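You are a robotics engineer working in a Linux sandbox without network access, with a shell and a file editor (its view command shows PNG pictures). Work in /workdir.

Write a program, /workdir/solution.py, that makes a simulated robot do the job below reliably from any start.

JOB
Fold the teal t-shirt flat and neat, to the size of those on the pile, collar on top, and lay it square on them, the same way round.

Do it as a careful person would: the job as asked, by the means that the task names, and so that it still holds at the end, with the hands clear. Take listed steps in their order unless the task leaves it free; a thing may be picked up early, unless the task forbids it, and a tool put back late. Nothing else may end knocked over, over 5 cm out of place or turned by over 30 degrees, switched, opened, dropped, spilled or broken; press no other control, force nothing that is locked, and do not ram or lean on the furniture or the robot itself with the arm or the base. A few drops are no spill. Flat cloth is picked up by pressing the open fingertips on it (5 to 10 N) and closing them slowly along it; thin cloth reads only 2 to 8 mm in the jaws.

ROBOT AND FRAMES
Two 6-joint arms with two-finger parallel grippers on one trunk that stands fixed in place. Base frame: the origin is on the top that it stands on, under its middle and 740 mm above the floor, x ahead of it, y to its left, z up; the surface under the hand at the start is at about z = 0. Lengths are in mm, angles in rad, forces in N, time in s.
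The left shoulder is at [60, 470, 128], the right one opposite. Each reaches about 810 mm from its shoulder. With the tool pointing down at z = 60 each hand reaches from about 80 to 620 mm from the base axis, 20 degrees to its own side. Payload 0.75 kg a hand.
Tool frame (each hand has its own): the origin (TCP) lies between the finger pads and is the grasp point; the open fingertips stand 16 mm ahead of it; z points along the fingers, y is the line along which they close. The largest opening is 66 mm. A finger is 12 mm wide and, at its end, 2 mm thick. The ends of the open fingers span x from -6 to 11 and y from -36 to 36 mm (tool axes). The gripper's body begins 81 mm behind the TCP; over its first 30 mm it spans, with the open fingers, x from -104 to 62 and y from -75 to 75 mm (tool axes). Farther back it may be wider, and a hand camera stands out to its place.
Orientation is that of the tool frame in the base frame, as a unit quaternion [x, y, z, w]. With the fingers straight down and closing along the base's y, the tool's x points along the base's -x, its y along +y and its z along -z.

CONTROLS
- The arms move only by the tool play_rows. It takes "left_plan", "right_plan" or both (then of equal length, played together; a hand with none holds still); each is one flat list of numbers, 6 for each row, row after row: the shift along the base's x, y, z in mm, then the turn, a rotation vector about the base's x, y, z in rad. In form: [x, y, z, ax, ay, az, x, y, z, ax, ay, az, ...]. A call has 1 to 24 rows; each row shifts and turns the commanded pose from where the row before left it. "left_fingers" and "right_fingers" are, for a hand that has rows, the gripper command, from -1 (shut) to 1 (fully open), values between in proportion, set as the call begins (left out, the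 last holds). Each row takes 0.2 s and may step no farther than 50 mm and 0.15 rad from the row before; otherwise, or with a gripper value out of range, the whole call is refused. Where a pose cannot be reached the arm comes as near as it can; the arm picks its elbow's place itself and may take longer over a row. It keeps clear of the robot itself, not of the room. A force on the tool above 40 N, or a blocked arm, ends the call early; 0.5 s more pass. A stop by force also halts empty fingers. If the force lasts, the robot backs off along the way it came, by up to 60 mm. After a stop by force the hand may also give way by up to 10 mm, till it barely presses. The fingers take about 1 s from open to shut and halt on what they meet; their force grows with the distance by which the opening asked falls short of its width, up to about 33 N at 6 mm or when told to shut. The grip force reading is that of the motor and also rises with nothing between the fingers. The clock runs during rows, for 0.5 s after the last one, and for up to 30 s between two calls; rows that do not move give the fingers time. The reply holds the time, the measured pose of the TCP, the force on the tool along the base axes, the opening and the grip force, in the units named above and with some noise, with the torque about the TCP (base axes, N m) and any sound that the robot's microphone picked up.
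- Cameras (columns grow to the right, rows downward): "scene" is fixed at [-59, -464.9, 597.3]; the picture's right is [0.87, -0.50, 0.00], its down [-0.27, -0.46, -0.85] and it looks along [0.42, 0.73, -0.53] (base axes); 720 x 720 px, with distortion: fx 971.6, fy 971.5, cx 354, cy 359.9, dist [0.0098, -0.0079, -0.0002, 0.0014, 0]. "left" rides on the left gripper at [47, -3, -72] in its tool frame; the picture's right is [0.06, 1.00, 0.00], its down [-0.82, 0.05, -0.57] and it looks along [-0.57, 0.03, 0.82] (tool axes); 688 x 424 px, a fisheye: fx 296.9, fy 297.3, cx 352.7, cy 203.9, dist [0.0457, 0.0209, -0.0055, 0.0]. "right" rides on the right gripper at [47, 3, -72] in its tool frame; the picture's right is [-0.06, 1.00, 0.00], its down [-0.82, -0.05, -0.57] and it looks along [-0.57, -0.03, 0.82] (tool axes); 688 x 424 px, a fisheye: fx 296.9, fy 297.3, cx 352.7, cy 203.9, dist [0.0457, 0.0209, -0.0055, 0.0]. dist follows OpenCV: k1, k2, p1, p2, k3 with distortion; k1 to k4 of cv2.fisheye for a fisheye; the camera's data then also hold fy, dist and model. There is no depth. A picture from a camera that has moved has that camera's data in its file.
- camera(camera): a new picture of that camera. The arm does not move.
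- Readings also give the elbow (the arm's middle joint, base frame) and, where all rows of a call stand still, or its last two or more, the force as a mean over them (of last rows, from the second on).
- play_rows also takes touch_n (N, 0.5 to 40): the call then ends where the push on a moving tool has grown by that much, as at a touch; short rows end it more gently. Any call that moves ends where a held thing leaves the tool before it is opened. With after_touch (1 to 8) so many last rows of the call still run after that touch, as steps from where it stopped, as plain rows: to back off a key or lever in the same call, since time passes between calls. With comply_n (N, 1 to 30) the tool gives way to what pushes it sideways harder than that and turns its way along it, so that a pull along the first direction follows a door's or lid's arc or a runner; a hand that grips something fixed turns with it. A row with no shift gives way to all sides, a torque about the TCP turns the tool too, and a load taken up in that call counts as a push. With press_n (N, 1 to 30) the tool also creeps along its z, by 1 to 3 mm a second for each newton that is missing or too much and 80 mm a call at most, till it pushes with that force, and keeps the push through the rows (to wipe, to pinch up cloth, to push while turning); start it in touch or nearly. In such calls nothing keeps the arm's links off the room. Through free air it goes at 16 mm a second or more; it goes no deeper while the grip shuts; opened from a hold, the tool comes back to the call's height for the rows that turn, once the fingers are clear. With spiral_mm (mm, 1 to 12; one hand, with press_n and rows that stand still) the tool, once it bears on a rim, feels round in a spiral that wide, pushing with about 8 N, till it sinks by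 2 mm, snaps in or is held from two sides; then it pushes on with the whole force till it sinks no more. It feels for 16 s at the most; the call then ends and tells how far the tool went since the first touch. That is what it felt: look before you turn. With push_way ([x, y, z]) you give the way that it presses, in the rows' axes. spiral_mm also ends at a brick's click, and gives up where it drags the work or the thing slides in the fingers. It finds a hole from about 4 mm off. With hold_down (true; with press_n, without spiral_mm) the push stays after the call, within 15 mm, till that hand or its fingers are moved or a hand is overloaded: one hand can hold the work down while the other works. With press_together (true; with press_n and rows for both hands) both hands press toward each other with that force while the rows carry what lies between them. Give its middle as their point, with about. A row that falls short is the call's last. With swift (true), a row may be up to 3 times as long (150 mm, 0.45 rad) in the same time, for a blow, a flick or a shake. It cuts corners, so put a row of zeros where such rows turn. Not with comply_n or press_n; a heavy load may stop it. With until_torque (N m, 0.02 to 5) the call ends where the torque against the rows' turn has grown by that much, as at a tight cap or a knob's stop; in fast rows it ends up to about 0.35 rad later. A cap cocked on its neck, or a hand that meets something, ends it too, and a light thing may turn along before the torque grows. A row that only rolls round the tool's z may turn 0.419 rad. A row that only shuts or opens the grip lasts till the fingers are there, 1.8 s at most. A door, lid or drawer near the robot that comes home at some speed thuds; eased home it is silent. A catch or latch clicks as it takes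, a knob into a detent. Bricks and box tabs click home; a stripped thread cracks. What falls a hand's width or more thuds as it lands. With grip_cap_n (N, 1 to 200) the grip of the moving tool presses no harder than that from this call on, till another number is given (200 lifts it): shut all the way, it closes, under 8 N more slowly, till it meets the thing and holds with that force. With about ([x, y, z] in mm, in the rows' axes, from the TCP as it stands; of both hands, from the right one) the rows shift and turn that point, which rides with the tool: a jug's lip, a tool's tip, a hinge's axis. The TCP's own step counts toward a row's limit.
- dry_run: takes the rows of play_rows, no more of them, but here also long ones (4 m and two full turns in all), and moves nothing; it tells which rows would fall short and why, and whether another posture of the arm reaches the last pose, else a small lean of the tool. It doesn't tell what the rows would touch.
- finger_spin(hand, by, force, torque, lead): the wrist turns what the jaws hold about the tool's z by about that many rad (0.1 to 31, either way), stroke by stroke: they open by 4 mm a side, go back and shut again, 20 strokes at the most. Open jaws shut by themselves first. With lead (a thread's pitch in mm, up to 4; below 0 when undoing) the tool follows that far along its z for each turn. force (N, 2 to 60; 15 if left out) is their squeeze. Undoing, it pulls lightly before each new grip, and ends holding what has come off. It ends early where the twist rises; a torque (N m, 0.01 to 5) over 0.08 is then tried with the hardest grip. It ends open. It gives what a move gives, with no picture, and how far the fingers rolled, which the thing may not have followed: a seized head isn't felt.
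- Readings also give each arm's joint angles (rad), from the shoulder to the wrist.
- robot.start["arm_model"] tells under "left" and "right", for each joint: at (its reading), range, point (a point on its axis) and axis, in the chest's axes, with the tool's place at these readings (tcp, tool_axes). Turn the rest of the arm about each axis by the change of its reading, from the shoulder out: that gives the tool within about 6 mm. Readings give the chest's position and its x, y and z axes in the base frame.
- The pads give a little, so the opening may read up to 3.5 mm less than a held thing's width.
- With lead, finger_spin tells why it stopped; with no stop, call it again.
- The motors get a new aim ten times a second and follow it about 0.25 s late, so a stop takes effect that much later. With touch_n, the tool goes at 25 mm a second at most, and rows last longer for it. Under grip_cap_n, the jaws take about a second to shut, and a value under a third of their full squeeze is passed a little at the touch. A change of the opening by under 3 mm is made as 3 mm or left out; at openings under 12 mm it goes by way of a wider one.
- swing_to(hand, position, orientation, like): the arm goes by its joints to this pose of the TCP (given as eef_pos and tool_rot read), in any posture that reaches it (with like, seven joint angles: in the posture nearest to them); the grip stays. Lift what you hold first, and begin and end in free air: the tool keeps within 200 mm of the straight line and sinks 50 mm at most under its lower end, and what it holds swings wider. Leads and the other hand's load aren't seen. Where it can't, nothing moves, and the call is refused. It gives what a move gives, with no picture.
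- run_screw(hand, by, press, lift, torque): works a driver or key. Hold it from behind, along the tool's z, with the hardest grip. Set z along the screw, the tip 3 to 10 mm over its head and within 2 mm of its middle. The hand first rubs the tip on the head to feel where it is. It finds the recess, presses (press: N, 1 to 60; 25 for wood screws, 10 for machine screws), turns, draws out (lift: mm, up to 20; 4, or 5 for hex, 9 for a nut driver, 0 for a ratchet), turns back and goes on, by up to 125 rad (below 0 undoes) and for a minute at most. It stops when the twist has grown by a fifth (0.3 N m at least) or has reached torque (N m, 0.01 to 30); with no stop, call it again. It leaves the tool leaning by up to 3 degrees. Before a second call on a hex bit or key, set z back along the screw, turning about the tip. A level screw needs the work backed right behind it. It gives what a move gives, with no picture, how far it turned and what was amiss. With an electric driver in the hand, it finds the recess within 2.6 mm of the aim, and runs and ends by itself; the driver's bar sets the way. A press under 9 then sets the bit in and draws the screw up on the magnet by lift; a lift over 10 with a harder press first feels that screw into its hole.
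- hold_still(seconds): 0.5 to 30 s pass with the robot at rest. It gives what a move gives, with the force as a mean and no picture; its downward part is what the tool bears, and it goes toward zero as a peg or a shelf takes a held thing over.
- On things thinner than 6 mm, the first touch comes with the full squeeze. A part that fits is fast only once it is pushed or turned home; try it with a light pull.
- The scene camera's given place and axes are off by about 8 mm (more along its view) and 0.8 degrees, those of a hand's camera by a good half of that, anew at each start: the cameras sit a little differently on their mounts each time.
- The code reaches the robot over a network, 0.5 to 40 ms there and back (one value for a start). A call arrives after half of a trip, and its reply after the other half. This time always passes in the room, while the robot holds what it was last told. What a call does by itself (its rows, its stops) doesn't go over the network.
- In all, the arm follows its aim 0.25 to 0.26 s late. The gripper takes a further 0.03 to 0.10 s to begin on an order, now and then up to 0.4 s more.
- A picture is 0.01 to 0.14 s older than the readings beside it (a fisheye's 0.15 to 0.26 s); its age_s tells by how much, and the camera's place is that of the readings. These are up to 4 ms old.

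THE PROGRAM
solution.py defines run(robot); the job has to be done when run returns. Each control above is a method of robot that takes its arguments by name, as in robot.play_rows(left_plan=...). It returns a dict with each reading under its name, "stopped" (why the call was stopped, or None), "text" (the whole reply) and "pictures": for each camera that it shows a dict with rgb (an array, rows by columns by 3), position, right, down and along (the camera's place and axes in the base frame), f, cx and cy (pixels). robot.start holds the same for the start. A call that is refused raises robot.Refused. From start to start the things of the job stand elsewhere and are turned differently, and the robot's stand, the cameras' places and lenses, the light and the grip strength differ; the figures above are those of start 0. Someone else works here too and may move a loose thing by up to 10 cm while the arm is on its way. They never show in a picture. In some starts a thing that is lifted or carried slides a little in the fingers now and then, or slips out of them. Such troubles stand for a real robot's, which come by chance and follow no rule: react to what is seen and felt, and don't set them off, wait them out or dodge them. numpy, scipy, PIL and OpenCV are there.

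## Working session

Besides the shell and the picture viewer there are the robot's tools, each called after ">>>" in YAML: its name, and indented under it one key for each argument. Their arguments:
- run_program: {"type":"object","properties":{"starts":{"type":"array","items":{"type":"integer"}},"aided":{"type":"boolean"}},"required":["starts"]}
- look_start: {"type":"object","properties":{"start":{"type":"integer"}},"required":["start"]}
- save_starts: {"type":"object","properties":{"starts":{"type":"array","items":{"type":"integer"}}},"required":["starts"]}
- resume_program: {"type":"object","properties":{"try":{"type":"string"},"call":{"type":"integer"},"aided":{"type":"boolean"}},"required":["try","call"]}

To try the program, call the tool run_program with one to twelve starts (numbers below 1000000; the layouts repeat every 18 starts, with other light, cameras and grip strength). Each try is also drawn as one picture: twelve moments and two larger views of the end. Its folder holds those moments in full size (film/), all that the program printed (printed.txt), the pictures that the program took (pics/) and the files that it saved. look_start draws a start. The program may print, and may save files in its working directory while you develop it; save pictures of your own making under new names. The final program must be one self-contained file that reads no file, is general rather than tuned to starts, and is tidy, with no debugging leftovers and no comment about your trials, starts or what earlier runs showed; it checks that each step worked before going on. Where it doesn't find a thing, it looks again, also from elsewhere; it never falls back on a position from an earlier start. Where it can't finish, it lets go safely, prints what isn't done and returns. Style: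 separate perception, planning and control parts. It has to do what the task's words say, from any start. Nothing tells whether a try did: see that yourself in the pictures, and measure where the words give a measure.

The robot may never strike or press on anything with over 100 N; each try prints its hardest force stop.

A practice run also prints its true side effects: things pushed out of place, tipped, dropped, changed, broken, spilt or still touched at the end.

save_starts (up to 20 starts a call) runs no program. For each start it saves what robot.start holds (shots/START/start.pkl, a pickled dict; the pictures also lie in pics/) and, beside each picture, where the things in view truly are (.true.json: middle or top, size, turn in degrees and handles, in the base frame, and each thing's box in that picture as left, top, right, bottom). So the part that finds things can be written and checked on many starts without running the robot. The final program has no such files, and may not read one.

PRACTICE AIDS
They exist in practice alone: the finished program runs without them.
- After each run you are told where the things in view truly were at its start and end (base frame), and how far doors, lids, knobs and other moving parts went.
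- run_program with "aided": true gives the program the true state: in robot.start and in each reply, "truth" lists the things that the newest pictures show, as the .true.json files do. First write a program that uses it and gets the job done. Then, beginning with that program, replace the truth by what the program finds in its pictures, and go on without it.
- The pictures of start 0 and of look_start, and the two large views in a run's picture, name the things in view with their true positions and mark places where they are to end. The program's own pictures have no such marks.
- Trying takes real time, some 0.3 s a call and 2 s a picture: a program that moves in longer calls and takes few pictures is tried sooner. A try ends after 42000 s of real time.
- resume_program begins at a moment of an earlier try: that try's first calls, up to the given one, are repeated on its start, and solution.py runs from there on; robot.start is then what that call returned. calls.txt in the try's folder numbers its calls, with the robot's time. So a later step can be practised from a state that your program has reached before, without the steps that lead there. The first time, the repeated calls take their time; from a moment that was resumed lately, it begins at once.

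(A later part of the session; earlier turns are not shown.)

```bash
cd /workdir/dev; cat src/20_maps.py
```

```text
# ---------------------------------------------------------------- perception: the table from above

CLOTH = 0.17  # what is that much more teal than the table is cloth
LOOK_CELL = 2.0  # of the picture that is kept of the pile's print
WHOLE_PRINT = 0.7  # the least match of a print that lies open


@dataclass
class Chart:
    """A grid over the table; its rows run back from the frame's origin, its columns to the right."""
    frame: Frame
    shape: tuple
    cell: float

    @classmethod
    def around(cls, frame, length, width, cell):
        shape = int(length / cell) | 1, int(width / cell) | 1
        return cls(frame.at(shape[0] // 2 * cell, shape[1] // 2 * cell), shape, cell)

    def place(self, index):
        return self.frame.point(-self.cell * index[..., 0], -self.cell * index[..., 1])

    def points(self, height=None):
        flat = self.place(np.moveaxis(np.indices(self.shape), 0, -1))
        return flat if height is None else np.dstack([flat, np.full(self.shape, height)])

    def sample(self, image, points):
        index = (-self.frame.local(points) / self.cell).astype(np.float32)
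        values = ndimage.map_coordinates(image.astype(np.float32), np.moveaxis(index, -1, 0).reshape(2, -1), order=1)
        return values.reshape(index.shape[:-1])

    def disc(self, radius):
        size = int(2 * radius / self.cell) | 1
        return cv2.getStructuringElement(cv2.MORPH_ELLIPSE, (size, size))


TABLE_CHART = Chart.around(Frame(np.array([310.0, 40.0]), 0.0), 760, 1000, 2.0)


@dataclass
class Map:
    """A chart filled from pictures: their colours, how teal they are, and where anything was seen."""
    chart: Chart
    rgb: np.ndarray
    teal: np.ndarray
    known: np.ndarray

    @property
    def plain(self):
        """Cloth without print."""
        return self.known & (cv2.GaussianBlur(self.teal, (0, 0), 0.7) > CLOTH)

    @property
    def cloth(self):
        """Cloth, with the print on it."""
        plain = cv2.morphologyEx(self.plain.astype(np.uint8), cv2.MORPH_OPEN, self.chart.disc(1.5))
        return ndimage.binary_fill_holes(plain)

    @property
    def ink(self):
        return self.cloth & self.known & (self.teal < CLOTH)


def hide_pile(view, room):
    """The view's clear pixels without those that the pile covers."""
    pile, clear = room.pile, view.clear.copy()
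    a, b = pile.length / 2 + 14, pile.width / 2 + 14
    steps = np.linspace(-1, 1, 7)
    rim = np.concatenate([pile.frame.point(a * steps, s * b) for s in (-1, 1)] +
                         [pile.frame.point(s * a, b * steps) for s in (-1, 1)])
    box = np.concatenate([np.c_[rim, np.full(len(rim), z)] for z in (room.table, pile.top)])
    box = box[unit(box - view.position) @ view.axes[2] > 0.25]
    if len(box) > 2:
        cv2.fillConvexPoly(clear, cv2.convexHull(view.pixels(box).astype(np.int32)), 0)
    return clear


def draw_map(views, mounts, chart, height, room=None):
    """Each cell is taken from the view that sees it most steeply; with room, the pile and the wall are left out."""
    points = chart.points(height)
    rgb, teal, best = np.zeros(chart.shape + (3,), np.uint8), np.zeros(chart.shape, np.float32), np.zeros(chart.shape)
    for view in views:
        clear = hide_pile(view, room) if room else view.clear
        steep = unit(view.position - points)[..., 2] * (view.sample(clear * 255, points) > 250)
        take = steep > best
        best[take] = steep[take]
        rgb[take] = view.sample(view.rgb, points)[take]
        teal[take] = tealness(rgb[take]) - mounts[view.hand].tint
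    known = best > 0.3
    if room:
        known &= room.wall.local(points)[..., 0] < 5
    return Map(chart, rgb, teal * known, known)


def blob(mask, seed=None):
    """The connected part of mask that is largest, or that holds most of seed."""
    labels, count = ndimage.label(mask)
    sizes = np.bincount(labels[mask if seed is None else mask & seed], minlength=count + 1)
    if not sizes.any():
        raise Trouble('no cloth in view')
    return labels == sizes.argmax()


def find_wall(table_map):
    """The foot of the partition: the straight line beyond which the table's colour turns darker and bluer."""
    rgb = cv2.GaussianBlur(table_map.rgb.astype(np.float32), (0, 0), 1) + 10
    blue = np.log(rgb[..., 2]) - 2 * np.log(rgb[..., 0])
    usable = cv2.erode((table_map.known & (table_map.teal < 0.25)).astype(np.uint8), table_map.chart.disc(6))
    ahead, along = np.meshgrid(np.arange(460.0, 720, 2), np.arange(-400.0, 450, 5), indexing='ij')
    best = (0.0, None)
    for angle in np.arange(-20, 20.1, 0.5):
        points = Frame(np.zeros(2), angle).point(ahead, along)
        value, valid = table_map.chart.sample(blue, points), table_map.chart.sample(usable, points) > 0.99
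        step = (np.clip(value[5:] - value[:-5], -0.4, 0.4) * (valid[5:] & valid[:-5])).sum(1)
        if step.max() > best[0]:
            best = step.max(), Frame(towards(angle) * (ahead[step.argmax(), 0] + 5), angle)
    return best[1] if best[0] > 4 else None


# ---------------------------------------------------------------- perception: the pile and the shirt

def spread_of(mask, chart, frame):
    """Back, front, right and left edge of mask in frame; a side is where most of its length lies."""
    a, b = frame.local(chart.place(np.argwhere(mask))).T
    back, front = np.percentile(a, [0.3, 99.7])
    middle = (a > back + 0.2 * (front - back)) & (a < front - 0.2 * (front - back))
    right, left = np.percentile(b[middle], [1, 99]) + np.array([-0.01, 0.01]) * np.ptp(b[middle])
    return back, front, right, left


def mirror_axis(mask, chart, angles):
    """The frame about whose axis mask is most nearly symmetric, and the part of it that is."""
    points = chart.place(np.argwhere(mask))[::3]

    def mirrored(angle):
        frame = Frame(points.mean(0), angle)
        a, b = frame.local(points).T
        return frame, chart.sample(mask, frame.point(a, -b)).mean()

    return max(map(mirrored, angles), key=lambda m: m[1])


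def find_print_spot(table_map):
    """Where most ink lies together, and how much of it, in square mm."""
    cell = table_map.chart.cell
    ink = cv2.boxFilter(table_map.ink.astype(np.float32), -1, (int(130 / cell),) * 2, normalize=False)
    ink = cv2.GaussianBlur(ink, (0, 0), 15 / cell)
    return table_map.chart.place(np.array(np.unravel_index(ink.argmax(), ink.shape))), ink.max() * cell ** 2


def find_folded(top_map, top):
    """The folded shirt whose print shows whole; the print lies off its middle, away from the collar."""
    chart = top_map.chart
    spot, amount = find_print_spot(top_map)
    if amount < 1800:
        raise Trouble('no folded shirt in view')
    ink = top_map.ink & (np.linalg.norm(chart.points() - spot, axis=-1) < 95)
    cloth = top_map.cloth.astype(np.uint8)
    core = blob(cv2.morphologyEx(cloth, cv2.MORPH_OPEN, chart.disc(45)) > 0, ink)
    shirt = blob((cv2.dilate(core.astype(np.uint8), chart.disc(26)) & cloth) > 0, ink)
    rough = heading(chart.place(np.argwhere(shirt)).mean(0) - chart.place(np.argwhere(ink)).mean(0))
    frame, _ = mirror_axis(shirt, chart, rough + np.arange(-20, 20.1, 0.5))
    back, front, right, left = spread_of(shirt, chart, frame)
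    if front - back > 0.7 * BODY_LENGTH:
        raise Trouble('the print in view is not on a folded shirt')
    frame = frame.at((back + front) / 2, (right + left) / 2)
    look = chart.sample(ink, Chart.around(frame, front - back, left - right, LOOK_CELL).points())
    return Pile(frame, front - back, left - right, top, look)


def find_pile(views, mounts, features):
    """The pile, roughly; its height is that of the features on its print."""
    spot = find_print_spot(draw_map(views, mounts, TABLE_CHART, 50))[0]
    heights = features[np.linalg.norm(features[:, :2] - spot, axis=1) < 70, 2]
    if len(heights) < 5:
        raise Trouble('the height of the pile does not show')
    top = float(np.median(heights))
    return find_folded(draw_map(views, mounts, Chart.around(Frame(spot, 0), 400, 400, 1.5), top), top)


def find_chest(table_map, pile):
    """Where the face of the pile's top shirt lies on this shirt, by their prints; None if its print is not open."""
    spot, amount = find_print_spot(table_map)
    if amount < 500:
        return None
    ink = cv2.GaussianBlur(table_map.ink.astype(np.float32), (0, 0), 2 / table_map.chart.cell)
    model = cv2.GaussianBlur(pile.look, (0, 0), 2 / LOOK_CELL)

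    def match(angle):
        chart = Chart.around(Frame(spot, angle), pile.length + 200, pile.width + 140, LOOK_CELL)
        scores = cv2.matchTemplate(table_map.chart.sample(ink, chart.points()), model, cv2.TM_CCORR)
        index = np.array(np.unravel_index(scores.argmax(), scores.shape)) + np.array(model.shape) // 2
        return scores.max() / (model ** 2).sum(), Frame(chart.place(index), wrap(angle))

    rough = max(map(match, np.arange(0, 360, 6.0)), key=lambda m: m[0])[1].angle
    score, frame = max(map(match, rough + np.arange(-5, 5.1, 1)), key=lambda m: m[0])
    return frame if score > WHOLE_PRINT else None


@dataclass
class Shirt:
    """The loose shirt as it lies."""
    map: Map
    mask: np.ndarray

    @classmethod
    def on(cls, table_map):
        mask = blob(table_map.cloth)
        if mask.sum() * table_map.chart.cell ** 2 < 8000:
            raise Trouble('the shirt is not in view')
        return cls(table_map, mask)

    @property
    def points(self):
        return self.map.chart.place(np.argwhere(self.mask))

    @property
    def area(self):
        return self.mask.sum() * self.map.chart.cell ** 2

    def extreme(self, direction, near=None, radius=np.inf):
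        points = self.points
        if near is not None:
            points = points[np.linalg.norm(points - near, axis=1) < radius]
        if not len(points):
            raise Trouble('no cloth where a corner should be')
        reach = points @ direction
        return points[reach > reach.max() - 2].mean(0)

    def edge(self, near, outward, radius):
        """Where the line through near leaves the cloth in the direction outward."""
        line = near + np.arange(-radius, radius, 0.5)[:, None] * outward
        inside = np.flatnonzero(self.map.chart.sample(self.mask, line) > 0.5)
        if not len(inside) or inside[-1] == len(line) - 1:
            raise Trouble('no edge where one should be')
        return line[inside[-1]]

    def lobe(self, corner, radius=30.0):
        points = self.points
        return points[np.linalg.norm(points - corner, axis=1) < radius].mean(0)

    def sides(self, frame, ahead):
        """How far it reaches to the left and to the right of frame's axis, so far ahead."""
        a, b = frame.local(self.points).T
        across = b[abs(a - ahead) < 8]
        return np.array([across.max(initial=0), -across.min(initial=0)])

    def rear_corners(self, frame):
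        return [self.extreme(unit(side * frame.left - frame.ahead)) for side in (1, -1)]


def find_sleeve_ends(shirt):
    """In a heap the sleeves trail to either side of the chest, which the print marks; else its farthest ends serve."""
    chart, points = shirt.map.chart, shirt.points
    ink = cv2.morphologyEx(shirt.mask.astype(np.uint8), cv2.MORPH_CLOSE, chart.disc(5)) & (shirt.map.teal < CLOTH) > 0
    if ink.sum() * chart.cell ** 2 > 60 and shirt.area < 0.35 * SHIRT_AREA:
        trail = heading(points.mean(0) - np.median(chart.place(np.argwhere(ink)), 0))
        angles = trail - 65, trail + 65
    else:
        longest = max(range(0, 180, 5), key=lambda angle: np.ptp(points @ towards(angle)))
        angles = longest, longest + 180
    return [shirt.lobe(shirt.extreme(towards(angle))) for angle in angles]


def find_hem_corners(shirt, chest):
    """The left and the right corner of the hem, if the body lies open; its wider end has the sleeves."""
    frame = chest
    if not chest:
        frame, symmetry = mirror_axis(shirt.mask, shirt.map.chart, np.arange(0, 180, 2.0))
        if symmetry < 0.85 or shirt.area < 0.5 * SHIRT_AREA:
            return None
        if sum(frame.local(shirt.extreme(side * frame.left))[0] for side in (1, -1)) < 0:
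            frame = frame.at(0, turn=-180)
    corners = shirt.rear_corners(frame)
    return corners if 1.3 * HALF_BODY < distance(*corners) < 2.25 * HALF_BODY else None


def lies_face_down(shirt):
    return shirt.area > 0.8 * SHIRT_AREA and find_print_spot(shirt.map)[1] < 500


def lies_full_length(shirt, chest):
    a, b = chest.local(shirt.points).T
    lanes = [a[abs(b - lane) < 6] for lane in (-45, 0, 45)]
    return all(len(lane) and np.ptp(lane) > BODY_LENGTH - 30 for lane in lanes)


def centre_line(shirt, chest):
    """The chest's frame moved onto the line between the middles of the strip's two ends."""
    front, back = (chest.point(ahead, np.subtract(*shirt.sides(chest, ahead)) / 2) for ahead in (50, -280))
    return Frame(front, heading(front - back)).at(-50)


def strip_error(shirt, chest, pile):
    """How far a side lies anywhere outside its place, or for long inside it, or how far the sides bulge."""
    stations = pile.length / 2 - np.arange(50, BODY_LENGTH - 20, 16)
    beyond = np.array([shirt.sides(chest, ahead) for ahead in stations]) - (pile.width / 2 - 4)
    bulge = (beyond[len(beyond) // 2] - (beyond[0] + beyond[-1]) / 2).sum()
    return max(beyond.max(), np.percentile(-beyond, 70, axis=0).max(), 1.5 * bulge)


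def stacking_error(top_map, chest, pile):
    """How far the shirt on the pile is off its corners, or any cloth beyond its edges."""
    half = np.array([pile.length, pile.width]) / 2
    corners = (half * [[1, 1], [1, -1], [-1, 1], [-1, -1]]).T
    off = abs(pile.frame.local(chest.point(*corners)) - corners.T).max()
    return max(off, (abs(pile.frame.local(Shirt.on(top_map).points)) - half).max())


def find_overhang(top_map, pile):
    """The place (in the pile's frame) where cloth stands out farthest over a side of the pile; None if it hardly does."""
    a, b = pile.frame.local(Shirt.on(top_map).points).T
    out = b[abs(b).argmax()]
    if abs(out) < pile.width / 2 + 8:
        return None
    return a[b * np.sign(out) > abs(out) - 10].mean(), out


def find_shift(before, now):
    """How far the cloth in the close map now lies from where the map before has it, and the part that still differs."""
    margin = 45
    chart = now.chart
    wide = Chart(chart.frame.at(margin, margin), tuple(n + 2 * int(margin / chart.cell) for n in chart.shape), chart.cell)
    was_known = before.chart.sample(before.known, wide.points())
    was = before.chart.sample(before.plain, wide.points()) * was_known
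    cloth, bare = now.plain.astype(np.float32), (now.known & ~now.plain).astype(np.float32)
    differ = cv2.matchTemplate(was, bare, cv2.TM_CCORR) + cv2.matchTemplate(was_known - was, cloth, cv2.TM_CCORR)
    differ /= np.maximum(cv2.matchTemplate(was_known, cloth + bare, cv2.TM_CCORR), 1)
    shifts = np.moveaxis(np.indices(differ.shape), 0, -1) * chart.cell - margin
    index = np.unravel_index((differ + 2e-5 * (shifts ** 2).sum(-1)).argmin(), differ.shape)
    return Frame(np.zeros(2), chart.frame.angle).point(*shifts[index]), float(differ[index])
```

```bash
cd /workdir/dev; cat src/30_planning.py src/35_handlings.py
```

```text
# ---------------------------------------------------------------- planning: arm postures

DOWN = Rot.from_quat([0, 1, 0, 0])
YAW_MIDDLE = {'left': -55.0, 'right': 55.0}  # the wrist rolls half a turn either way from about here
HAND_BALLS = np.array([  # x, y, z, radius in tool axes: fingers, body, both cameras, wrist
    [0, -22, -50, 20], [0, 22, -50, 20], [0, -48, -96, 30], [0, 48, -96, 30], [44, 0, -88, 22],
    [-55, 0, -105, 25], [-95, 0, -125, 38], [0, 0, -140, 38], [0, 0, -200, 44]], float)
ARM_BALLS = np.array([[0.2, 32], [0.4, 32], [0.6, 32], [0.8, 32], [1.0, 45]])  # part of the way to the elbow, radius
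BALL_RADII = np.r_[HAND_BALLS[:, 3], ARM_BALLS[:, 1]]
POLE = ((60.0, 58.0), (120.0, 40.0), (900.0, 20.0))  # on the base's axis: up to which height, radius
WALL_HEIGHT = 340.0
LEAST_REACH = {'left': 130.0, 'right': 235.0}  # of the wrist; the right elbow has no room to lean back
SIDE_LIMIT = 550.0  # a wall may stand right beside an arm's plate
TILTS = np.array([t for t in itertools.product(np.arange(-80, 81, 8.0), repeat=2) if np.hypot(*t) <= 80])
TWISTS = np.array([0, -15, 15, -30, 30, -45, 45, -60, 60], float)
FORBIDDEN = 10000.0  # the cost of a pose that is out of reach or too near to something
HOVER = 65.0  # from so far off, a pinch is aimed


def rotation(yaw, tilt):
    """The tool pointing down, turned by yaw, its fingers then leaned by the vector tilt."""
    yaw, tilt = np.radians(yaw), np.radians(tilt)
    zero = np.zeros_like(yaw)
    lean = Rot.from_rotvec(np.stack([tilt[..., 1], -tilt[..., 0], zero], -1))
    return lean * Rot.from_rotvec(np.stack([zero, zero, yaw], -1)) * DOWN


def reachable_yaw(hand, yaw):
    return YAW_MIDDLE[hand] + wrap(yaw - YAW_MIDDLE[hand])


@dataclass
class Pose:
    """Where the fingertips are and how the tool is turned; at yaw 0 they close along y."""
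    tip: np.ndarray
    yaw: float = 0.0
    tilt: np.ndarray = field(default_factory=lambda: np.zeros(2))

    @classmethod
    def of(cls, hand, tip, rot):
        z = rot.apply(UP)
        tilt = unit(z[:2]) * math.degrees(math.acos(np.clip(-z[2], -1, 1)))
        yaw = heading((rot.inv() * rotation(0.0, tilt)).inv().apply([1, 0, 0]) * [1, -1, 1])
        return cls(tip, reachable_yaw(hand, yaw), tilt)

    @property
    def rot(self):
        return rotation(self.yaw, self.tilt)

    def moved(self, shift):
        return replace(self, tip=self.tip + shift)

    def drawn_back(self, by):
        return self.moved(-by * self.rot.apply(UP))

    def blend(self, other, part):
        return Pose(*(a + (b - a) * part for a, b in
                      ((self.tip, other.tip), (self.yaw, other.yaw), (self.tilt, other.tilt))))


def postures(hand, tip, yaw, tilt):
    """For many tool turns at one tip place: the balls that bound the arm, and how far it is overstrained."""
    tool = rotation(yaw, tilt).as_matrix()
    x, y, z = np.moveaxis(tool, -1, 0)
    tcp = tip - TIP * z
    elbow, wrist, hinge = arm_links(hand, tcp, z)
    reach, upper, fore = wrist - SHOULDER[hand], unit(elbow - SHOULDER[hand]), unit(wrist - elbow)
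    twist = np.arctan2(dot(hinge, z), dot(np.cross(hinge, fore), z))
    pitch = np.arccos(dot(fore, z))
    roll = np.degrees(np.arctan2(reach[:, 1], reach[:, 0])) - yaw
    roll = np.radians(roll + wrap(np.degrees(np.arctan2(dot(fore, y), -dot(fore, x))) - roll))
    beyond = (pitch - 2.03, 0.35 - pitch, abs(twist) - 1.7, abs(roll) - 2.8,
              np.arccos(upper[:, 2]) - 1.4, np.arccos(dot(upper, fore)) - 2.45)  # rad
    strain = 100 * np.maximum(beyond, 0).sum(0) + np.maximum(np.linalg.norm(reach, axis=1) - 588, 0)
    strain += np.maximum(LEAST_REACH[hand] - np.linalg.norm(reach[:, :2], axis=1), 0)
    hand_balls = tcp[:, None] + np.einsum('nij,bj->nbi', tool, HAND_BALLS[:, :3])
    arm_balls = wrist[:, None] + ARM_BALLS[:, :1] * (elbow - wrist)[:, None]
    return np.concatenate([hand_balls, arm_balls], 1), strain


def room_clearance(room, balls):
    """The least gap between each set of balls and the table, the wall, the pole and the pile."""
    z = balls[..., 2] - room.table
    gaps = [z + 6, SIDE_LIMIT - abs(balls[..., 1]),
            np.maximum(-room.wall.local(balls)[..., 0], z - WALL_HEIGHT)]
    from_pole = np.hypot(np.maximum(balls[..., 0], 0), balls[..., 1])  # no arm gets round behind it
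    gaps += [np.hypot(np.maximum(from_pole - radius, 0), np.maximum(z - top, 0)) for top, radius in POLE]
    if room.pile:
        pile = room.pile
        outside = np.maximum(abs(pile.frame.local(balls)) - [pile.length / 2, pile.width / 2], 0)
        gaps.append(np.hypot(np.linalg.norm(outside, axis=-1), np.maximum(balls[..., 2] - pile.top, 0)))
    return (np.min(gaps, 0) - BALL_RADII).min(-1)


def crowding(gap):
    return FORBIDDEN * (gap < 8) + 20 * np.maximum(8 - gap, 0) + 0.6 * np.maximum(30 - gap, 0)


def best_poses(room, choices, back=0.0):
    """choices: hand -> (tip, yaws, tilts, costs). Gives the cheapest poses that keep clear, and their cost.

    With back, they must also keep clear when drawn back that far along the fingers.
    """
    rated = {}
    for hand, (tip, yaw, tilt, cost) in choices.items():
        balls, strain = postures(hand, tip, yaw, tilt)
        if back:
            drawn_back, more = postures(hand, tip - back * rotation(yaw, tilt).apply(UP), yaw, tilt)
            strain, cost = np.maximum(strain, more), cost + crowding(room_clearance(room, drawn_back))
        cost = cost + FORBIDDEN * (strain > 0) + 20 * strain + crowding(room_clearance(room, balls))
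        order = np.argsort(cost)
        order = np.r_[order[:40], order[40:600:8]]
        rated[hand] = order, cost[order], balls[order]
    if len(rated) == 1:
        picks, total = [0], next(iter(rated.values()))[1][0]
    else:
        (_, cost_a, balls_a), (_, cost_b, balls_b) = rated.values()
        apart = np.linalg.norm(balls_a[:, None, :, None] - balls_b[None, :, None], axis=-1)
        cost = cost_a[:, None] + cost_b + crowding((apart - BALL_RADII[:, None] - BALL_RADII).min((2, 3)))
        picks, total = np.unravel_index(cost.argmin(), cost.shape), cost.min()
    poses = {}
    for (hand, (tip, yaw, tilt, _)), pick in zip(choices.items(), picks):
        index = rated[hand][0][pick]
        poses[hand] = Pose(np.asarray(tip, float), float(yaw[index]), tilt[index])
    return poses, float(total)


def free_choices(wish, before, firm):
    """Any turn of the tool, priced by how far it is from the wish and from the pose before.

    firm is a further price on the lean that would turn held cloth within its own plane.
    """
    yaw = np.repeat(wish.yaw + TWISTS, len(TILTS))
    tilt = np.tile(TILTS + wish.tilt, (len(TWISTS), 1))
    cost = 0.8 * abs(yaw - wish.yaw) + np.linalg.norm(tilt - wish.tilt, axis=1)
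    cost += firm * abs((tilt - wish.tilt) @ towards(wish.yaw))
    if before:
        cost += 0.01 * ((yaw - before.yaw) ** 2 + ((tilt - before.tilt) ** 2).sum(1))
    return wish.tip, yaw, tilt, cost


def pinch_choices(tip, yaw, slack, wished_tilt):
    """Turns that keep both fingertips level: the tool may lean only about the line along which they close."""
    twist, lean = (g.ravel() for g in np.meshgrid(np.arange(-slack, slack + 1, 5.0), np.arange(-48, 49, 3.0)))
    turn = np.radians(yaw + twist)
    tilt = lean[:, None] * np.c_[np.cos(turn), np.sin(turn)]
    return tip, yaw + twist, tilt, 1.5 * abs(twist) + np.linalg.norm(tilt - wished_tilt, axis=1)


def plan_path(room, wishes, start=None, firm=0.0):
    """wishes: a list of hand -> Pose. Gives the nearest poses that can be had, and their cost."""
    path, total = [], 0.0
    for wish in wishes:
        before = path[-1] if path else start or {}
        poses, cost = best_poses(room, {h: free_choices(w, before.get(h), firm) for h, w in wish.items()})
        path.append(poses)
        total += cost
    return path, total


@dataclass
class Grasp:
    """A place on the cloth's outline and how to pinch it."""
    kind: str  # 'corner', 'edge' or 'spot'
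    point: np.ndarray
    outward: np.ndarray
    closing: float  # the heading along which the fingers close
    opening: float
    inset: float = 0.0
    slack: float = 15.0  # by which the closing heading may be missed
    lean: float = 0.0  # wished for, with the fingers pointing inward
    layers: int = 1  # of cloth that the pinch has to take

    @property
    def centre(self):
        return self.point - self.inset * self.outward

    def found_on(self, shirt, shift):
        """The same grasp on a new view of the shirt, which shows it shifted by about that much."""
        point = self.point + shift
        if self.kind == 'corner':
            point = shirt.extreme(self.outward, point, 22)
        elif self.kind == 'edge':
            point = shirt.edge(point, self.outward, 22)
        return replace(self, point=point)


@dataclass
class Way:
    """Where a hand carries what it holds: the place, how far that is turned, and the wished lean of the fingers."""
    tip: np.ndarray
    turn: float = 0.0
    tilt: np.ndarray = field(default_factory=lambda: np.zeros(2))


def plan_carry(room, grasps, legs, firm):
    """The pinch poses from which the legs (lists of hand -> Way) are carried out best, the legs' poses, the cost."""
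    plans = []
    ways = [way for leg in legs for way in leg]
    for flips in itertools.product((-90, 90), repeat=len(grasps)):
        yaws = {h: reachable_yaw(h, g.closing + flip) for (h, g), flip in zip(grasps.items(), flips)}
        choices = {h: pinch_choices(np.r_[g.centre, room.table], yaws[h], g.slack, -g.lean * g.outward)
                   for h, g in grasps.items()}
        pinch, cost = best_poses(room, choices, HOVER)
        if cost > FORBIDDEN:
            continue
        wishes = [{h: Pose(w.tip, pinch[h].yaw + w.turn, w.tilt) for h, w in way.items()} for way in ways]
        path, more = plan_path(room, wishes, pinch, firm)
        plans.append((3 * cost + more, pinch, path))
    if not plans:
        return None, None, np.inf
    cost, pinch, path = min(plans, key=lambda plan: plan[0])
    ends = np.cumsum([len(leg) for leg in legs])
    return pinch, [path[end - len(leg):end] for end, leg in zip(ends, legs)], cost


def spaced_like(poses, planned, got):
    """The poses with the hands as much farther apart, and as much out of level, as got is against planned."""
    if len(poses) == 1:
        return poses
    line, planned, got = (p['left'].tip - p['right'].tip for p in (poses, planned, got))
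    half = (unit(line) * (np.linalg.norm(got) - np.linalg.norm(planned)) + UP * (got - planned)) / 2
    return {'left': poses['left'].moved(half), 'right': poses['right'].moved(-half)}


def plan_travel(room, start, goal):
    """A way for empty hands over the things on the table."""
    level = room.table + 130
    a, b = ({h: p.moved(UP * max(level - p.tip[2], 0)) for h, p in poses.items()} for poses in (start, goal))
    far = max(max(distance(a[h].tip, b[h].tip) / 110, abs(a[h].yaw - b[h].yaw) / 40) for h in goal)
    wishes = [{h: a[h].blend(b[h], part) for h in goal} for part in np.linspace(0, 1, 2 + int(far))]
    return plan_path(room, wishes)[0] + [goal]



# ---------------------------------------------------------------- planning: how the shirt is handled

SIDES = {'left': 1, 'right': -1}
TABLE_MIDDLE = np.array([320.0, 90.0])  # of the part that both hands reach
PLACES = np.array(list(itertools.product(np.arange(420.0, 561, 10), np.arange(-40.0, 261, 10))))
STRIP_TOLERANCE = 18.0
FLARE = 10.0  # the side folds widen while they hang, so they are made that far inside the pile's edges
TURN = -3
ZIGZAG = 27.0  # by which the hands go beyond the left fold before they turn back
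HANDS_APART = 78.0  # on the strip: so far in, the pinches keep the side folds shut
PLEAT = 26.0  # of each half of the strip, taken up into the fingers


@dataclass
class Handling:
    """Pinches, the legs (ways, mm a row) along which they are carried, and where the fingers slip off to."""
    name: str
    grasps: dict
    legs: list
    away: dict = field(default_factory=dict)
    firm: float = 0.0


@dataclass
class Plan:
    """A handling with the poses for its pinches and its legs."""
    handling: Handling
    pinch: dict
    paths: list
    cost: float


def choose_plan(room, handlings):
    """For the first handling that the arms can do, else the one they come nearest to; None if no pinch is in reach."""
    plans = []
    for handling in handlings:
        legs = [ways for ways, _ in handling.legs]
        plans.append(Plan(handling, *plan_carry(room, handling.grasps, legs, handling.firm)))
        if plans[-1].cost < FORBIDDEN:
            break
    return min((plan for plan in plans if plan.pinch), key=lambda plan: plan.cost, default=None)


@dataclass
class Hold:
    """The line between the two pinches: the left hand is on its frame's left."""
    frame: Frame
    half: float
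    floor: float
    leans: dict

    @classmethod
    def of(cls, grasps, room, stretch=0.0):
        left, right = (grasps[h].centre for h in HANDS)
        leans = {h: g.lean for h, g in grasps.items()}
        return cls(Frame.across(left, right), distance(left, right) / 2 + stretch, room.table, leans)

    def over(self, frame, ahead, height, lean=0.0):
        """The hands' ways with the line across frame, so far ahead of it and so high."""
        turn = wrap(frame.angle - self.frame.angle)
        return {h: Way(np.r_[frame.point(ahead, side * self.half), self.floor + height], turn,
                       lean * frame.ahead - side * self.leans[h] * frame.left) for h, side in SIDES.items()}

    def along(self, frame, *stations):
        return [self.over(frame, *station) for station in stations]


def table_clearance(room, points):
    """How far places on the table lie from the wall, the pole's foot, the arms' plates and the pile."""
    pile = room.pile
    from_pile = abs(pile.frame.local(points)) - [pile.length / 2 + 10, pile.width / 2 + 10]
    from_plates = np.maximum(points[..., 0] - 170, 370 - abs(points[..., 1]))
    return np.min([-room.wall.local(points)[..., 0], np.linalg.norm(points, axis=-1) - POLE[0][1], from_plates,
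                   from_pile.max(-1), 450 - points[..., 1]], 0)


def excess(value, scale):
    return (np.maximum(value, 0) / scale) ** 2


def choose_place(room, outline, visits, angles, wrists=()):
    """The frame in which cloth of this half outline lies clear and the visits (hand, a, b, height) are easiest.

    wrists are places (hand, a, b) over which a wrist must get for the next pinch.
    """
    outline = np.concatenate([np.linspace(p, q, 6) for p, q in zip(outline, outline[1:])])
    cloth = np.concatenate([outline * [1, part] for part in np.linspace(-1, 1, 7)])
    options = []
    for angle in angles:
        turn = Frame(np.zeros(2), angle)
        cost = excess(30 - table_clearance(room, PLACES[:, None] + turn.point(*cloth.T)).min(1), 6)
        for hand, a, b, height in visits:
            tip = PLACES + turn.point(a, b)
            out = np.linalg.norm(tip - SHOULDER[hand][:2], axis=1)
            stretch = np.hypot(out, height + WRIST + TIP - SHOULDER[hand][2])
            cost += excess(stretch - 560, 80) + excess(stretch - 785, 6)
            cost += excess(200 - out, 25) + excess(135 - np.linalg.norm(tip, axis=1), 20)
            cost += excess(room.wall.local(tip)[:, 0] + 70, 25) * (height < WALL_HEIGHT)
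        for hand, a, b in wrists:
            cost += excess(np.linalg.norm(PLACES + turn.point(a, b) - SHOULDER[hand][:2], axis=1) - 555, 8)
        options.append((cost.min(), Frame(PLACES[cost.argmin()], angle)))
    return min(options, key=lambda option: option[0])[1]


def both_hands(a, half, height):
    return [(hand, a, side * half, height) for hand, side in SIDES.items()]


def plan_sleeve_stretch(room, shirt):
    """Lifts the heap by its sleeve ends, draws them apart, and lays it down with the hem towards the robot."""
    middle = shirt.points.mean(0)
    ends = sorted(find_sleeve_ends(shirt), key=lambda end: -end[1])
    grasps = {h: Grasp('spot', end, unit(end - middle), closing=100, opening=43, slack=30)
              for h, end in zip(HANDS, ends)}
    wide = replace(Hold.of(grasps, room), frame=Frame(middle, 0.0), half=HALF_SPAN - 15)
    outline = [(25, 0), (25, HALF_SPAN), (-60, HALF_SPAN), (-70, HALF_BODY + 20), (-300, HALF_BODY + 20), (-300, 0)]
    place = choose_place(room, outline, both_hands(0, wide.half, 35) + both_hands(-270, wide.half, 370), [0])
    lift = [{h: Way(np.r_[g.centre, room.table + 190]) for h, g in grasps.items()},
            replace(wide, half=170).over(place, -200, 370), wide.over(place, -270, 370)]
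    lay = wide.along(place, (-280, 300), (-220, 220), (-130, 130), (-40, 70), (0, 35))
    yield Handling('stretch', grasps, [(lift, 35), (lay, 30)])


def plan_flattening(room, shirt, corners):
    """Hangs the shirt from a left and a right corner and lays it out flat, ending with them near the robot."""
    edge, length = Frame.across(*corners), BODY_LENGTH
    inward = np.sign(edge.local(shirt.points.mean(0))[0])
    outward = [unit(side * edge.left - inward * edge.ahead) for side in SIDES.values()]
    grasps = {h: Grasp('corner', corner, out, closing=heading(out), opening=33, inset=5)
              for h, corner, out in zip(HANDS, corners, outward)}
    hold = Hold.of(grasps, room)
    outline = [(0, 0), (-95, HALF_SPAN - 15), (-195, 200), (-170, HALF_BODY), (-length, HALF_BODY), (-length, 0)]
    place = choose_place(room, outline, both_hands(20, hold.half, length) + both_hands(-length, hold.half, 10),
                         np.arange(-25, 1, 2.5), [('left', -170, -75), ('right', 130 - length, -75)])
    lift = hold.along(hold.frame, (70 * inward, 150), (150 * inward, 320))
    lift += hold.along(place, (-70, length + 35), (20, length + 15))
    lay = hold.along(place, (20, length + 3), (-35, length - 30), (-220, 215), (-335, 110, 15), (20 - length, 35, 30))
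    legs = [(lift, 35), (lay, 28), (hold.along(place, (5 - length, 10, 30)), 15)]
    away = {h: 12 * unit(side * place.left - place.ahead) for h, side in SIDES.items()}
    for slack in (10, 45):
        yield Handling('flatten', {h: replace(g, slack=slack) for h, g in grasps.items()}, legs, away)


def fold_line_grasps(shirt, collar, corners, half):
    """Grasps at the shoulder and at the hem, just inside the fold line that lies by half to the right."""
    shoulder, hem = collar.at(-20), collar.at(-BODY_LENGTH)
    if corners and distance(*corners) > 1.65 * HALF_BODY:
        hem = Frame.across(*corners)
    top, bottom = (shirt.edge(end.point(0, 6 - min(out, shirt.sides(end, -30 * way)[1])), way * end.ahead, 45)
                   for end, way, out in ((shoulder, 1, half), (hem, -1, half + 5)))
    line = unit(top - bottom)
    return {'left': Grasp('edge', top, line, closing=heading(line) + 90, opening=42, inset=17),
            'right': Grasp('edge', bottom, -line, closing=heading(line) + 90, opening=54, inset=24, layers=2)}


def plan_side_folds(room, shirt, chest, corners):
    """Hangs the shirt from its right fold line and lays it down in a zigzag, which tucks both sides under."""
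    half, length = room.pile.width / 2 - FLARE, BODY_LENGTH
    grasps = fold_line_grasps(shirt, chest.at(room.pile.length / 2), corners, half)
    hold = Hold.of(grasps, room, stretch=7)
    visits = [(hand, a, b, height) for hand, a in zip(HANDS, (-30, 10 - length))
              for b, height in ((-110, 360), (50, 170), (0, 100), (-half, 10))]
    strip = choose_place(room, [(0, 0), (0, half + 13), (-length, half + 13), (-length, 0)],
                         visits + both_hands(-length / 2, half, 0), np.arange(-10, 6, 2.5))
    fold = strip.at(-10 - length / 2, half, turn=-90)  # on the left fold, pointing to the right one
    width, hang = 2 * half + TURN, half + HALF_SPAN - 1
    sleeve = ZIGZAG + hang - width + 3
    lift = hold.along(hold.frame, (-40, 130), (-90, 260))
    lift += hold.along(fold, (half + ZIGZAG + 10, hang + 36), (sleeve + 8, hang + 36))
    touch_down = hold.along(fold, (sleeve, hang))
    lay_left_side = hold.along(fold, (ZIGZAG + 72, width + 71), (ZIGZAG - 8, width))
    lay_middle = hold.along(fold, (52, width - 35), (half, width + 4 - half, -15), (2 * half - 26, 40, -30))
    set_down = hold.along(fold, (2 * half - 4, 16, -30))
    legs = [(lift, 35), (touch_down, 18), (lay_left_side, 25), (lay_middle, 22), (set_down, 15)]
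    yield Handling('fold', grasps, legs, {h: 10 * fold.ahead for h in HANDS})


def plan_stacking(room, shirt, chest):
    """Lifts the strip at its middle, so that the halves hang back to back, and lays it on the pile, collar first."""
    pile = room.pile
    front, strip = pile.length / 2, centre_line(shirt, chest)
    edges = [shirt.edge(strip.point(-front - 4, side * pile.width / 2), side * strip.left, 45)
             for side in SIDES.values()]
    inset = (distance(*edges) - HANDS_APART) / 2
    grasps = {h: Grasp('edge', edge, side * strip.left, closing=strip.angle, opening=FULL_OPENING, inset=inset,
                       slack=0, lean=lean, layers=4) for (h, side), edge, lean in zip(SIDES.items(), edges, (44, 4))}
    hold = Hold.of(grasps, room, stretch=3)
    lift = hold.along(hold.frame, (35, 90), (85, 175), (100, 260))
    hold = replace(hold, floor=pile.top)
    hang, rear = pile.length + 4 - PLEAT, -front - 7
    for start in front + np.array([25, 10, -5]):
        reach = distance(pile.frame.point(start, hold.half), SHOULDER['left'][:2])
        skew = np.interp(reach, (600, 720), (-7, 11))  # the cloth hangs farther right as the left arm stretches
        landing = pile.frame.at(start, skew)
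        legs = [(lift, 22), (hold.along(landing, (8, hang + 42)), 25), (hold.along(landing, (0, hang + 15)), 12),
                (hold.along(landing, (-45, hang - 25)), 18), (hold.along(pile.frame, (0, front), (rear + 58, 48)), 20),
                (hold.along(pile.frame, (rear + PLEAT, 20)), 12)]
        yield Handling('stack', grasps, legs, {h: -10 * pile.frame.ahead for h in HANDS}, firm=1.0)


def plan_squaring(room, ahead, out):
    """A path for open fingers that come down beside cloth that stands out so far, and push it back over the pile."""
    pile, side = room.pile, np.sign(out)
    hand = 'left' if side > 0 else 'right'
    ahead = np.clip(ahead, 60 - pile.length / 2, pile.length / 2 - 60)
    tip = np.r_[pile.frame.point(ahead, side * (pile.width / 2 + 4)), pile.top - 6]
    yaws = [reachable_yaw(hand, pile.frame.angle + flip) for flip in (-90, 90)]
    poses, cost = min((best_poses(room, {hand: pinch_choices(tip, yaw, 0, np.zeros(2))}) for yaw in yaws),
                      key=lambda option: option[1])
    if cost > FORBIDDEN:
        raise Trouble('the side of the pile is out of reach')
    beside = poses[hand].moved(np.r_[side * pile.frame.left * (abs(out) + 20 - pile.width / 2), 0])
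    return plan_path(room, [{hand: beside.moved(70 * UP)}, {hand: beside}])[0] + [poses]


def plan_drag(room, shirt):
    """Draws a shirt that lies out of reach towards the middle, with one hand."""
    way = TABLE_MIDDLE - shirt.points.mean(0)
    spot = shirt.lobe(shirt.extreme(unit(way)))
    grasp = Grasp('spot', spot, unit(way), closing=90, opening=40, slack=45)
    for hand in sorted(HANDS, key=lambda h: distance(spot, SHOULDER[h][:2])):
        ways = [{hand: Way(np.r_[spot + part * way, room.table + 30])} for part in (0.6, 1.2)]
        yield Handling('drag', {hand: grasp}, [(ways, 25)])


def next_steps(room, shirt, history):
    """What would bring the shirt on from how it lies, the best first; history names the steps so far."""
    chest = find_chest(shirt.map, room.pile)
    corners = find_hem_corners(shirt, chest)
    if chest and abs(chest.angle) < 35 and lies_full_length(shirt, chest):
        tolerance = STRIP_TOLERANCE + 5 * history.count('fold')
        if history[-1] == 'fold' and strip_error(shirt, chest, room.pile) < tolerance:
            yield plan_stacking(room, shirt, chest)
        if history[-1] == 'flatten' or not corners:
            yield plan_side_folds(room, shirt, chest, corners)
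    if corners:
        hem = Frame.across(*corners)
        if -30 < hem.angle < 110 and lies_face_down(shirt):  # hung from its right side, it is turned like a page
            yield plan_flattening(room, shirt, [shirt.extreme(towards(hem.angle - 35)), corners[1]])
        yield plan_flattening(room, shirt, corners if abs(hem.angle) < 110 else corners[::-1])
    yield plan_sleeve_stretch(room, shirt)
    yield plan_drag(room, shirt)


def plan_next(room, shirt, history):
    for handlings in next_steps(room, shirt, history):
        with suppress(Trouble):
            plan = choose_plan(room, handlings)
            if plan:
                return plan
    raise Trouble('the shirt is out of reach')
```

```bash
cd /workdir/dev; cat src/40_control.py src/45_skills.py src/48_job.py
```

```text
# ---------------------------------------------------------------- control

MAX_ROWS = 24
MAX_SHIFT, MAX_TURN = 49.0, 0.148  # mm and rad in one row
MOST_MISS = 40.0  # by which a hand may end off its way
LEAST_BEND = 0.42  # rad; rows may fail to move an elbow that is straighter


def tracks_through(start, path, step, rest):
    """Each hand's poses, row by row, from start through path and for rest rows more."""
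    tracks = {h: [pose] for h, pose in start.items()}
    for before, goal in zip([start] + path, path):
        count = 1
        for h, a in before.items():
            turn = math.radians(math.hypot(goal[h].yaw - a.yaw, distance(goal[h].tilt, a.tilt)))
            count = max(count, math.ceil(distance(goal[h].tip, a.tip) / step), math.ceil(1.15 * turn / MAX_TURN))
        for h, track in tracks.items():
            track += [before[h].blend(goal[h], (i + 1) / count) for i in range(count)]
    for track in tracks.values():
        track[-1:] = [track[-2].blend(track[-1], 0.7)] + track[-1:] * (1 + rest)  # a short last row stops softly
    return tracks


def split_rows(rows):
    """Divides the rows (hand -> array) that are too long for the robot."""
    sizes = [np.linalg.norm(r.reshape(-1, 2, 3), axis=2) / [MAX_SHIFT, MAX_TURN] for r in rows.values()]
    parts = 1 + np.max(sizes, (0, 2)).astype(int)
    return {h: np.repeat(r / parts[:, None], parts, 0) for h, r in rows.items()}


class Arms:
    """Moves the hands in corrected coordinates: what the cameras showed to be wrong in the readings is taken out."""

    def __init__(self, robot):
        self.robot = robot
        self.reading = robot.start
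        self.offsets = {h: np.zeros(6) for h in HANDS}

    def read_tool(self, hand):
        return np.array(self.reading[hand + '_eef_pos'], float), Rot.from_quat(self.reading[hand + '_tool_rot'])

    def pose(self, hand):
        tcp, tool = turn_joints(hand, *self.read_tool(hand), self.offsets[hand])
        return Pose.of(hand, tcp + TIP * tool.apply(UP), tool)

    def poses(self, hands=HANDS):
        return {h: self.pose(h) for h in hands}

    def miss(self, poses):
        return max(distance(self.pose(h).tip, p.tip) for h, p in poses.items())

    def gap(self, hand):
        return self.reading[hand + '_finger_gap']

    def rows(self, hand, poses):
        tool = Rot.concatenate([p.rot for p in poses])
        tcp = np.array([p.tip for p in poses]) - TIP * tool.apply(UP)
        tcp, tool = turn_joints(hand, tcp, tool, -self.offsets[hand])
        tcp -= trailing(hand, tcp, tool.apply(UP), np.array(self.reading[hand + '_force']))
        return np.c_[np.diff(tcp, axis=0), (tool[1:] * tool[:-1].inv()).as_rotvec()]

    def command(self, control, **arguments):
        try:
            self.reading = control(**arguments)
        except self.robot.Refused as refusal:
            raise Trouble(f'a move was refused: {refusal}') from refusal
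        if self.reading['stopped']:
            raise Trouble('a move was stopped: ' + self.reading['stopped'])

    def play(self, rows, opening=None, **how):
        """Plays rows (hand -> array) in as many calls as they need, up to a row that is out of reach."""
        if opening is not None:
            opening = opening if isinstance(opening, dict) else dict.fromkeys(rows, opening)
            how.update({h + '_fingers': 2 * opening[h] / FULL_OPENING - 1 for h in rows})
        for first in range(0, len(next(iter(rows.values()))), MAX_ROWS):
            plans = {h + '_plan': r[first:first + MAX_ROWS].ravel().tolist() for h, r in rows.items()}
            self.command(self.robot.play_rows, **plans, **how)
            if 'out of reach' in self.reading['text']:
                break

    def follow(self, path, step=40.0, opening=None, rest=0):
        """Goes through path (a list of hand -> Pose), at most step mm a row; a pose out of reach is skipped."""
        for _ in range(3):
            tracks = tracks_through(self.poses(path[0]), path, step, rest)
            self.play(split_rows({h: self.rows(h, track) for h, track in tracks.items()}), opening)
            if self.miss(path[-1]) < MOST_MISS:
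                return
            path = path[1 + np.argmin([self.miss(poses) for poses in path]):] or path[-1:]
        raise Trouble('a hand did not get to its place')

    def bend_elbow(self, hand):
        """Takes an arm that is nearly straight back a little, by its joints."""
        joints = self.reading[hand + '_joint angles']
        if joints[3] < LEAST_BEND:
            tcp, tool = turn_joints(hand, *self.read_tool(hand), [0, -28, 45, 0, -17, 0])
            self.command(self.robot.swing_to, hand=hand, position=tcp.tolist(), orientation=tool.as_quat().tolist(),
                         like=list(joints))

    def stand(self, hands, rows, opening=None, **how):
        self.play({h: np.zeros((rows, 6)) for h in hands}, opening, **how)

    def picture(self, hand):
        return self.robot.camera(camera=hand)['pictures'][hand]


# ---------------------------------------------------------------- skills

CAMERA_FROM_TIP = np.array([47.0, 0.0, -88.0])
PARKED = {'left': ((300, 330, 260), 0, (0, 0)), 'right': ((300, -300, 250), 0, (0, 0))}  # fingertips, yaw, tilt
FIRST_LOOKS = [
    {'left': ((160, 170, 340), 0, (-8, 0)), 'right': ((120, -230, 340), 0, (-24, 8))},
    {'left': ((330, 140, 330), 0, (-16, 0)), 'right': ((340, -240, 290), 0, (-16, 0))},
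    {'left': ((200, 40, 230), -20, (0, 0)), 'right': ((190, -330, 220), 20, (-8, 8))},
    {'left': ((210, 290, 280), -35, (0, 0)), 'right': ((220, -70, 270), 0, (-16, 0))}]
SURVEY_LOOKS = [dict(PARKED, left=look) for look in (
    ((140, 160, 360), 0, (-8, -8)), ((290, 270, 360), 0, (-8, -8)), ((380, 90, 340), 0, (-8, -16)))]
ELSEWHERE = np.array([[0, 0, 0], [35, -25, 15], [-15, 35, 25]], float)  # shifts of the looks, one after each trouble
PRESS = {1: 6, 2: 7, 4: 9}  # N with which the fingertips take up so many layers
LEAST_GAP = {1: 0.9, 2: 3.25, 4: 5.0}  # the opening that tells of so many layers in the jaws


class Worker:
    """Looks and handles cloth."""

    def __init__(self, robot):
        self.arms = Arms(robot)
        self.room = Room()
        self.mounts = {}
        self.troubles = 0

    def note(self, what, *data):
        pass

    def raw_view(self, hand):
        return View.of(hand, self.arms.picture(hand), *self.arms.read_tool(hand))

    def view(self, hand):
        return self.mounts[hand].corrected(self.raw_view(hand))

    def travel(self, goal):
        for hand in goal:
            with suppress(Trouble):
                self.arms.bend_elbow(hand)
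        self.arms.follow(plan_travel(self.room, self.arms.poses(goal), goal), 45, FULL_OPENING, rest=2)

    def take_post(self, look):
        shift = ELSEWHERE[self.troubles % len(ELSEWHERE)]
        wish = {h: Pose(tip + shift, yaw, np.array(tilt, float)) for h, (tip, yaw, tilt) in look.items()}
        self.travel(plan_path(self.room, [wish])[0][0])

    def learn_room(self):
        """Looks from several places, learns the errors of cameras and arms, and finds the pile and the wall."""
        views = []
        for look in FIRST_LOOKS:
            self.take_post(look)
            views += [self.raw_view(h) for h in HANDS]
        self.note('first', views)
        self.mounts, places = adjust_mounts(views, {h: find_mount([v for v in views if v.hand == h]) for h in HANDS})
        self.arms.offsets = {h: mount.offsets for h, mount in self.mounts.items()}
        views = [self.mounts[v.hand].corrected(v) for v in views]
        self.room.wall = find_wall(draw_map(views, self.mounts, TABLE_CHART, self.room.table)) or self.room.wall
        rough = find_pile(views, self.mounts, places)
        self.room.pile = find_folded(self.look_at_pile(rough, rough.top), rough.top)

    def look_at_pile(self, pile, height):
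        frame, views = pile.frame, []
        tilt = -20 * frame.ahead
        for ahead in (-45, 15, 75):
            tip = np.r_[frame.point(ahead), height + 220] - rotation(frame.angle, tilt).apply(CAMERA_FROM_TIP)
            self.take_post(dict(PARKED, right=(tip, frame.angle, tilt)))
            views.append(self.view('right'))
        self.note('pile', views)
        return draw_map(views, self.mounts, Chart.around(frame, 460, 460, 1.0), height)

    def find_pile_again(self):
        pile = self.room.pile
        frame = find_chest(self.look_at_pile(pile, pile.top), pile)
        self.room.pile = frame and replace(pile, frame=frame)
        if not frame:
            raise Trouble('the pile is not where it was')

    def survey(self):
        """The loose shirt, seen from above by the left camera."""
        views = []
        for look in SURVEY_LOOKS:
            self.take_post(look)
            views.append(self.view('left'))
        self.note('survey', views)
        return Shirt.on(draw_map(views, self.mounts, TABLE_CHART, self.room.table + 5, self.room))

    def aim(self, grasps, shirt):
        """The grasps as a close look shows them."""
        close = {h: draw_map([self.view(h)], self.mounts, Chart.around(Frame(g.point, 0.0), 180, 180, 1.0),
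                             self.room.table + 4, self.room) for h, g in grasps.items()}
        shifts, differences = zip(*(find_shift(shirt.map, close[h]) for h in grasps))
        self.note('aim', close, grasps, shifts, differences)
        if max(differences) > 0.15 or distance(shifts[0], shifts[-1]) > 28:
            raise Trouble('the shirt is not where it was seen')
        shift = min(shifts, key=np.linalg.norm)  # a slanting view adds a shift of its own
        return {h: g.found_on(Shirt(close[h], close[h].cloth), shift) for h, g in grasps.items()}

    def pinch(self, grasps, poses):
        """Presses the open fingertips on the cloth and shuts them; harder and farther in where they took too little."""
        arms, hands = self.arms, list(grasps)
        openings = {h: g.opening for h, g in grasps.items()}
        for attempt, press in enumerate(np.linspace(max(PRESS[g.layers] for g in grasps.values()), 10, 3)):
            if attempt:
                arms.stand(hands, 1, openings)
            spots = {h: grasps[h].centre - 5 * attempt * grasps[h].outward for h in hands}
            aims = {h: replace(poses[h], tip=np.r_[spot, self.room.table]) for h, spot in spots.items()}
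            arms.follow([{h: p.moved(28 * UP) for h, p in aims.items()}], 25, openings, rest=1)
            arms.follow([{h: p.moved(10 * UP) for h, p in aims.items()}], 15)
            arms.stand(hands, 5, press_n=press, push_way=[0, 0, -1])
            self.note('pressed', aims)
            arms.stand(hands, 6, 0, press_n=press, push_way=[0, 0, -1])
            self.note('shut', aims)
            hands = [h for h in hands if arms.gap(h) < LEAST_GAP[grasps[h].layers]]
            if not hands:
                break
        if hands and self.troubles < 2:  # later on, any hold at all has to do
            raise Trouble(f'the {hands[0]} hand took up too little cloth')
        return arms.poses(grasps)

    def check_hold(self, hands):
        for hand in hands:
            if self.arms.gap(hand) < LEAST_GAP[1]:
                raise Trouble(f'the {hand} hand holds no cloth')

    def carry(self, legs):
        """Follows the legs (path, mm a row); if that goes wrong, brings the cloth back the way it came."""
        hands = list(legs[0][0][0])
        way = []
        try:
            for path, step in legs:
                done, way = len(way), way + path
                self.arms.follow(path, step)
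                self.note('at', path[-1])
                self.check_hold(hands)
            if self.arms.miss(way[-1]) > 7:
                self.arms.follow(way[-1:], step)
                self.note('at', path[-1])
        except Trouble:
            reached = min(range(done, len(way)), key=lambda i: self.arms.miss(way[i]))
            self.arms.follow(way[max(reached - 1, 0)::-1], 28)
            raise

    def let_go(self, hands, away):
        """Opens a little and draws the fingers off the cloth in the direction away (hand -> vector)."""
        self.arms.stand(hands, 1, 24)
        off = {h: p.moved(np.r_[away.get(h, (0, 0)), 12]) for h, p in self.arms.poses(hands).items()}
        clear = plan_path(self.room, [{h: p.drawn_back(30).moved(30 * UP) for h, p in off.items()}])[0]
        self.arms.follow([off] + clear, 20)

    def push(self, path):
        self.take_post(PARKED)
        self.travel(path[0])
        try:
            self.arms.follow(path[1:2], 20)
            self.note('at', path[1])
            self.arms.follow(path[2:], 8, rest=2)
            self.note('at', path[-1])
        finally:
            self.arms.follow(path[1::-1], 20)

    def handle(self, plan, shirt):
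        """Carries out the plan, with the pinches aimed anew from close by."""
        handling, grasps = plan.handling, plan.handling.grasps
        self.note('plan', handling, plan.cost)
        if len(grasps) == 1:
            self.take_post(PARKED)
        self.travel({h: p.drawn_back(HOVER) for h, p in plan.pinch.items()})
        grasps = self.aim(grasps, shirt)
        try:
            pinched = self.pinch(grasps, plan.pinch)
            self.room.table = min(p.tip[2] for p in pinched.values()) - 1
            legs = [([spaced_like(poses, plan.pinch, pinched) for poses in path], step)
                    for path, (_, step) in zip(plan.paths, handling.legs)]
            self.carry([([{h: p.moved(25 * UP) for h, p in pinched.items()}], 13)] + legs)
        finally:
            self.let_go(list(grasps), handling.away)


# ---------------------------------------------------------------- the job

MOST_STEPS, MOST_TROUBLES = 20, 7
STACK_TOLERANCE = 25.0


class Job:
    """Looks how the shirt lies and does what that calls for, till it lies on the pile."""

    def __init__(self, worker):
        self.worker, self.room = worker, worker.room
        self.history = ['start']
        self.missing = 'the pile was not found'

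    def work_on_shirt(self):
        self.missing = 'the shirt is not folded and on the pile'
        if self.history[-1] == 'fold':
            self.worker.find_pile_again()
        shirt = self.worker.survey()
        plan = plan_next(self.room, shirt, self.history)
        self.worker.handle(plan, shirt)
        self.history.append(plan.handling.name)

    def check_stack(self):
        self.missing = 'the shirt is on the pile, but was not seen to be neat'
        pile = self.room.pile
        top_map = self.worker.look_at_pile(pile, pile.top + FOLDED_HEIGHT)
        chest = find_chest(top_map, pile)
        if chest and stacking_error(top_map, chest, pile) < STACK_TOLERANCE:
            self.missing = None

    def run(self):
        while len(self.history) < MOST_STEPS and self.worker.troubles < MOST_TROUBLES:
            try:
                if not self.room.pile:
                    self.worker.learn_room()
                if 'stack' in self.history:
                    self.check_stack()
                    break
                self.work_on_shirt()
            except Trouble as trouble:
                print('Trouble:', trouble)
                self.history.append('trouble')
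                self.worker.troubles += 1
        try:
            self.worker.take_post(PARKED)
        except Trouble as trouble:
            print('The hands are not parked:', trouble)
        print(f'Not done: {self.missing}.' if self.missing else 'Done.')


def run(robot):
    Job(Worker(robot)).run()
```

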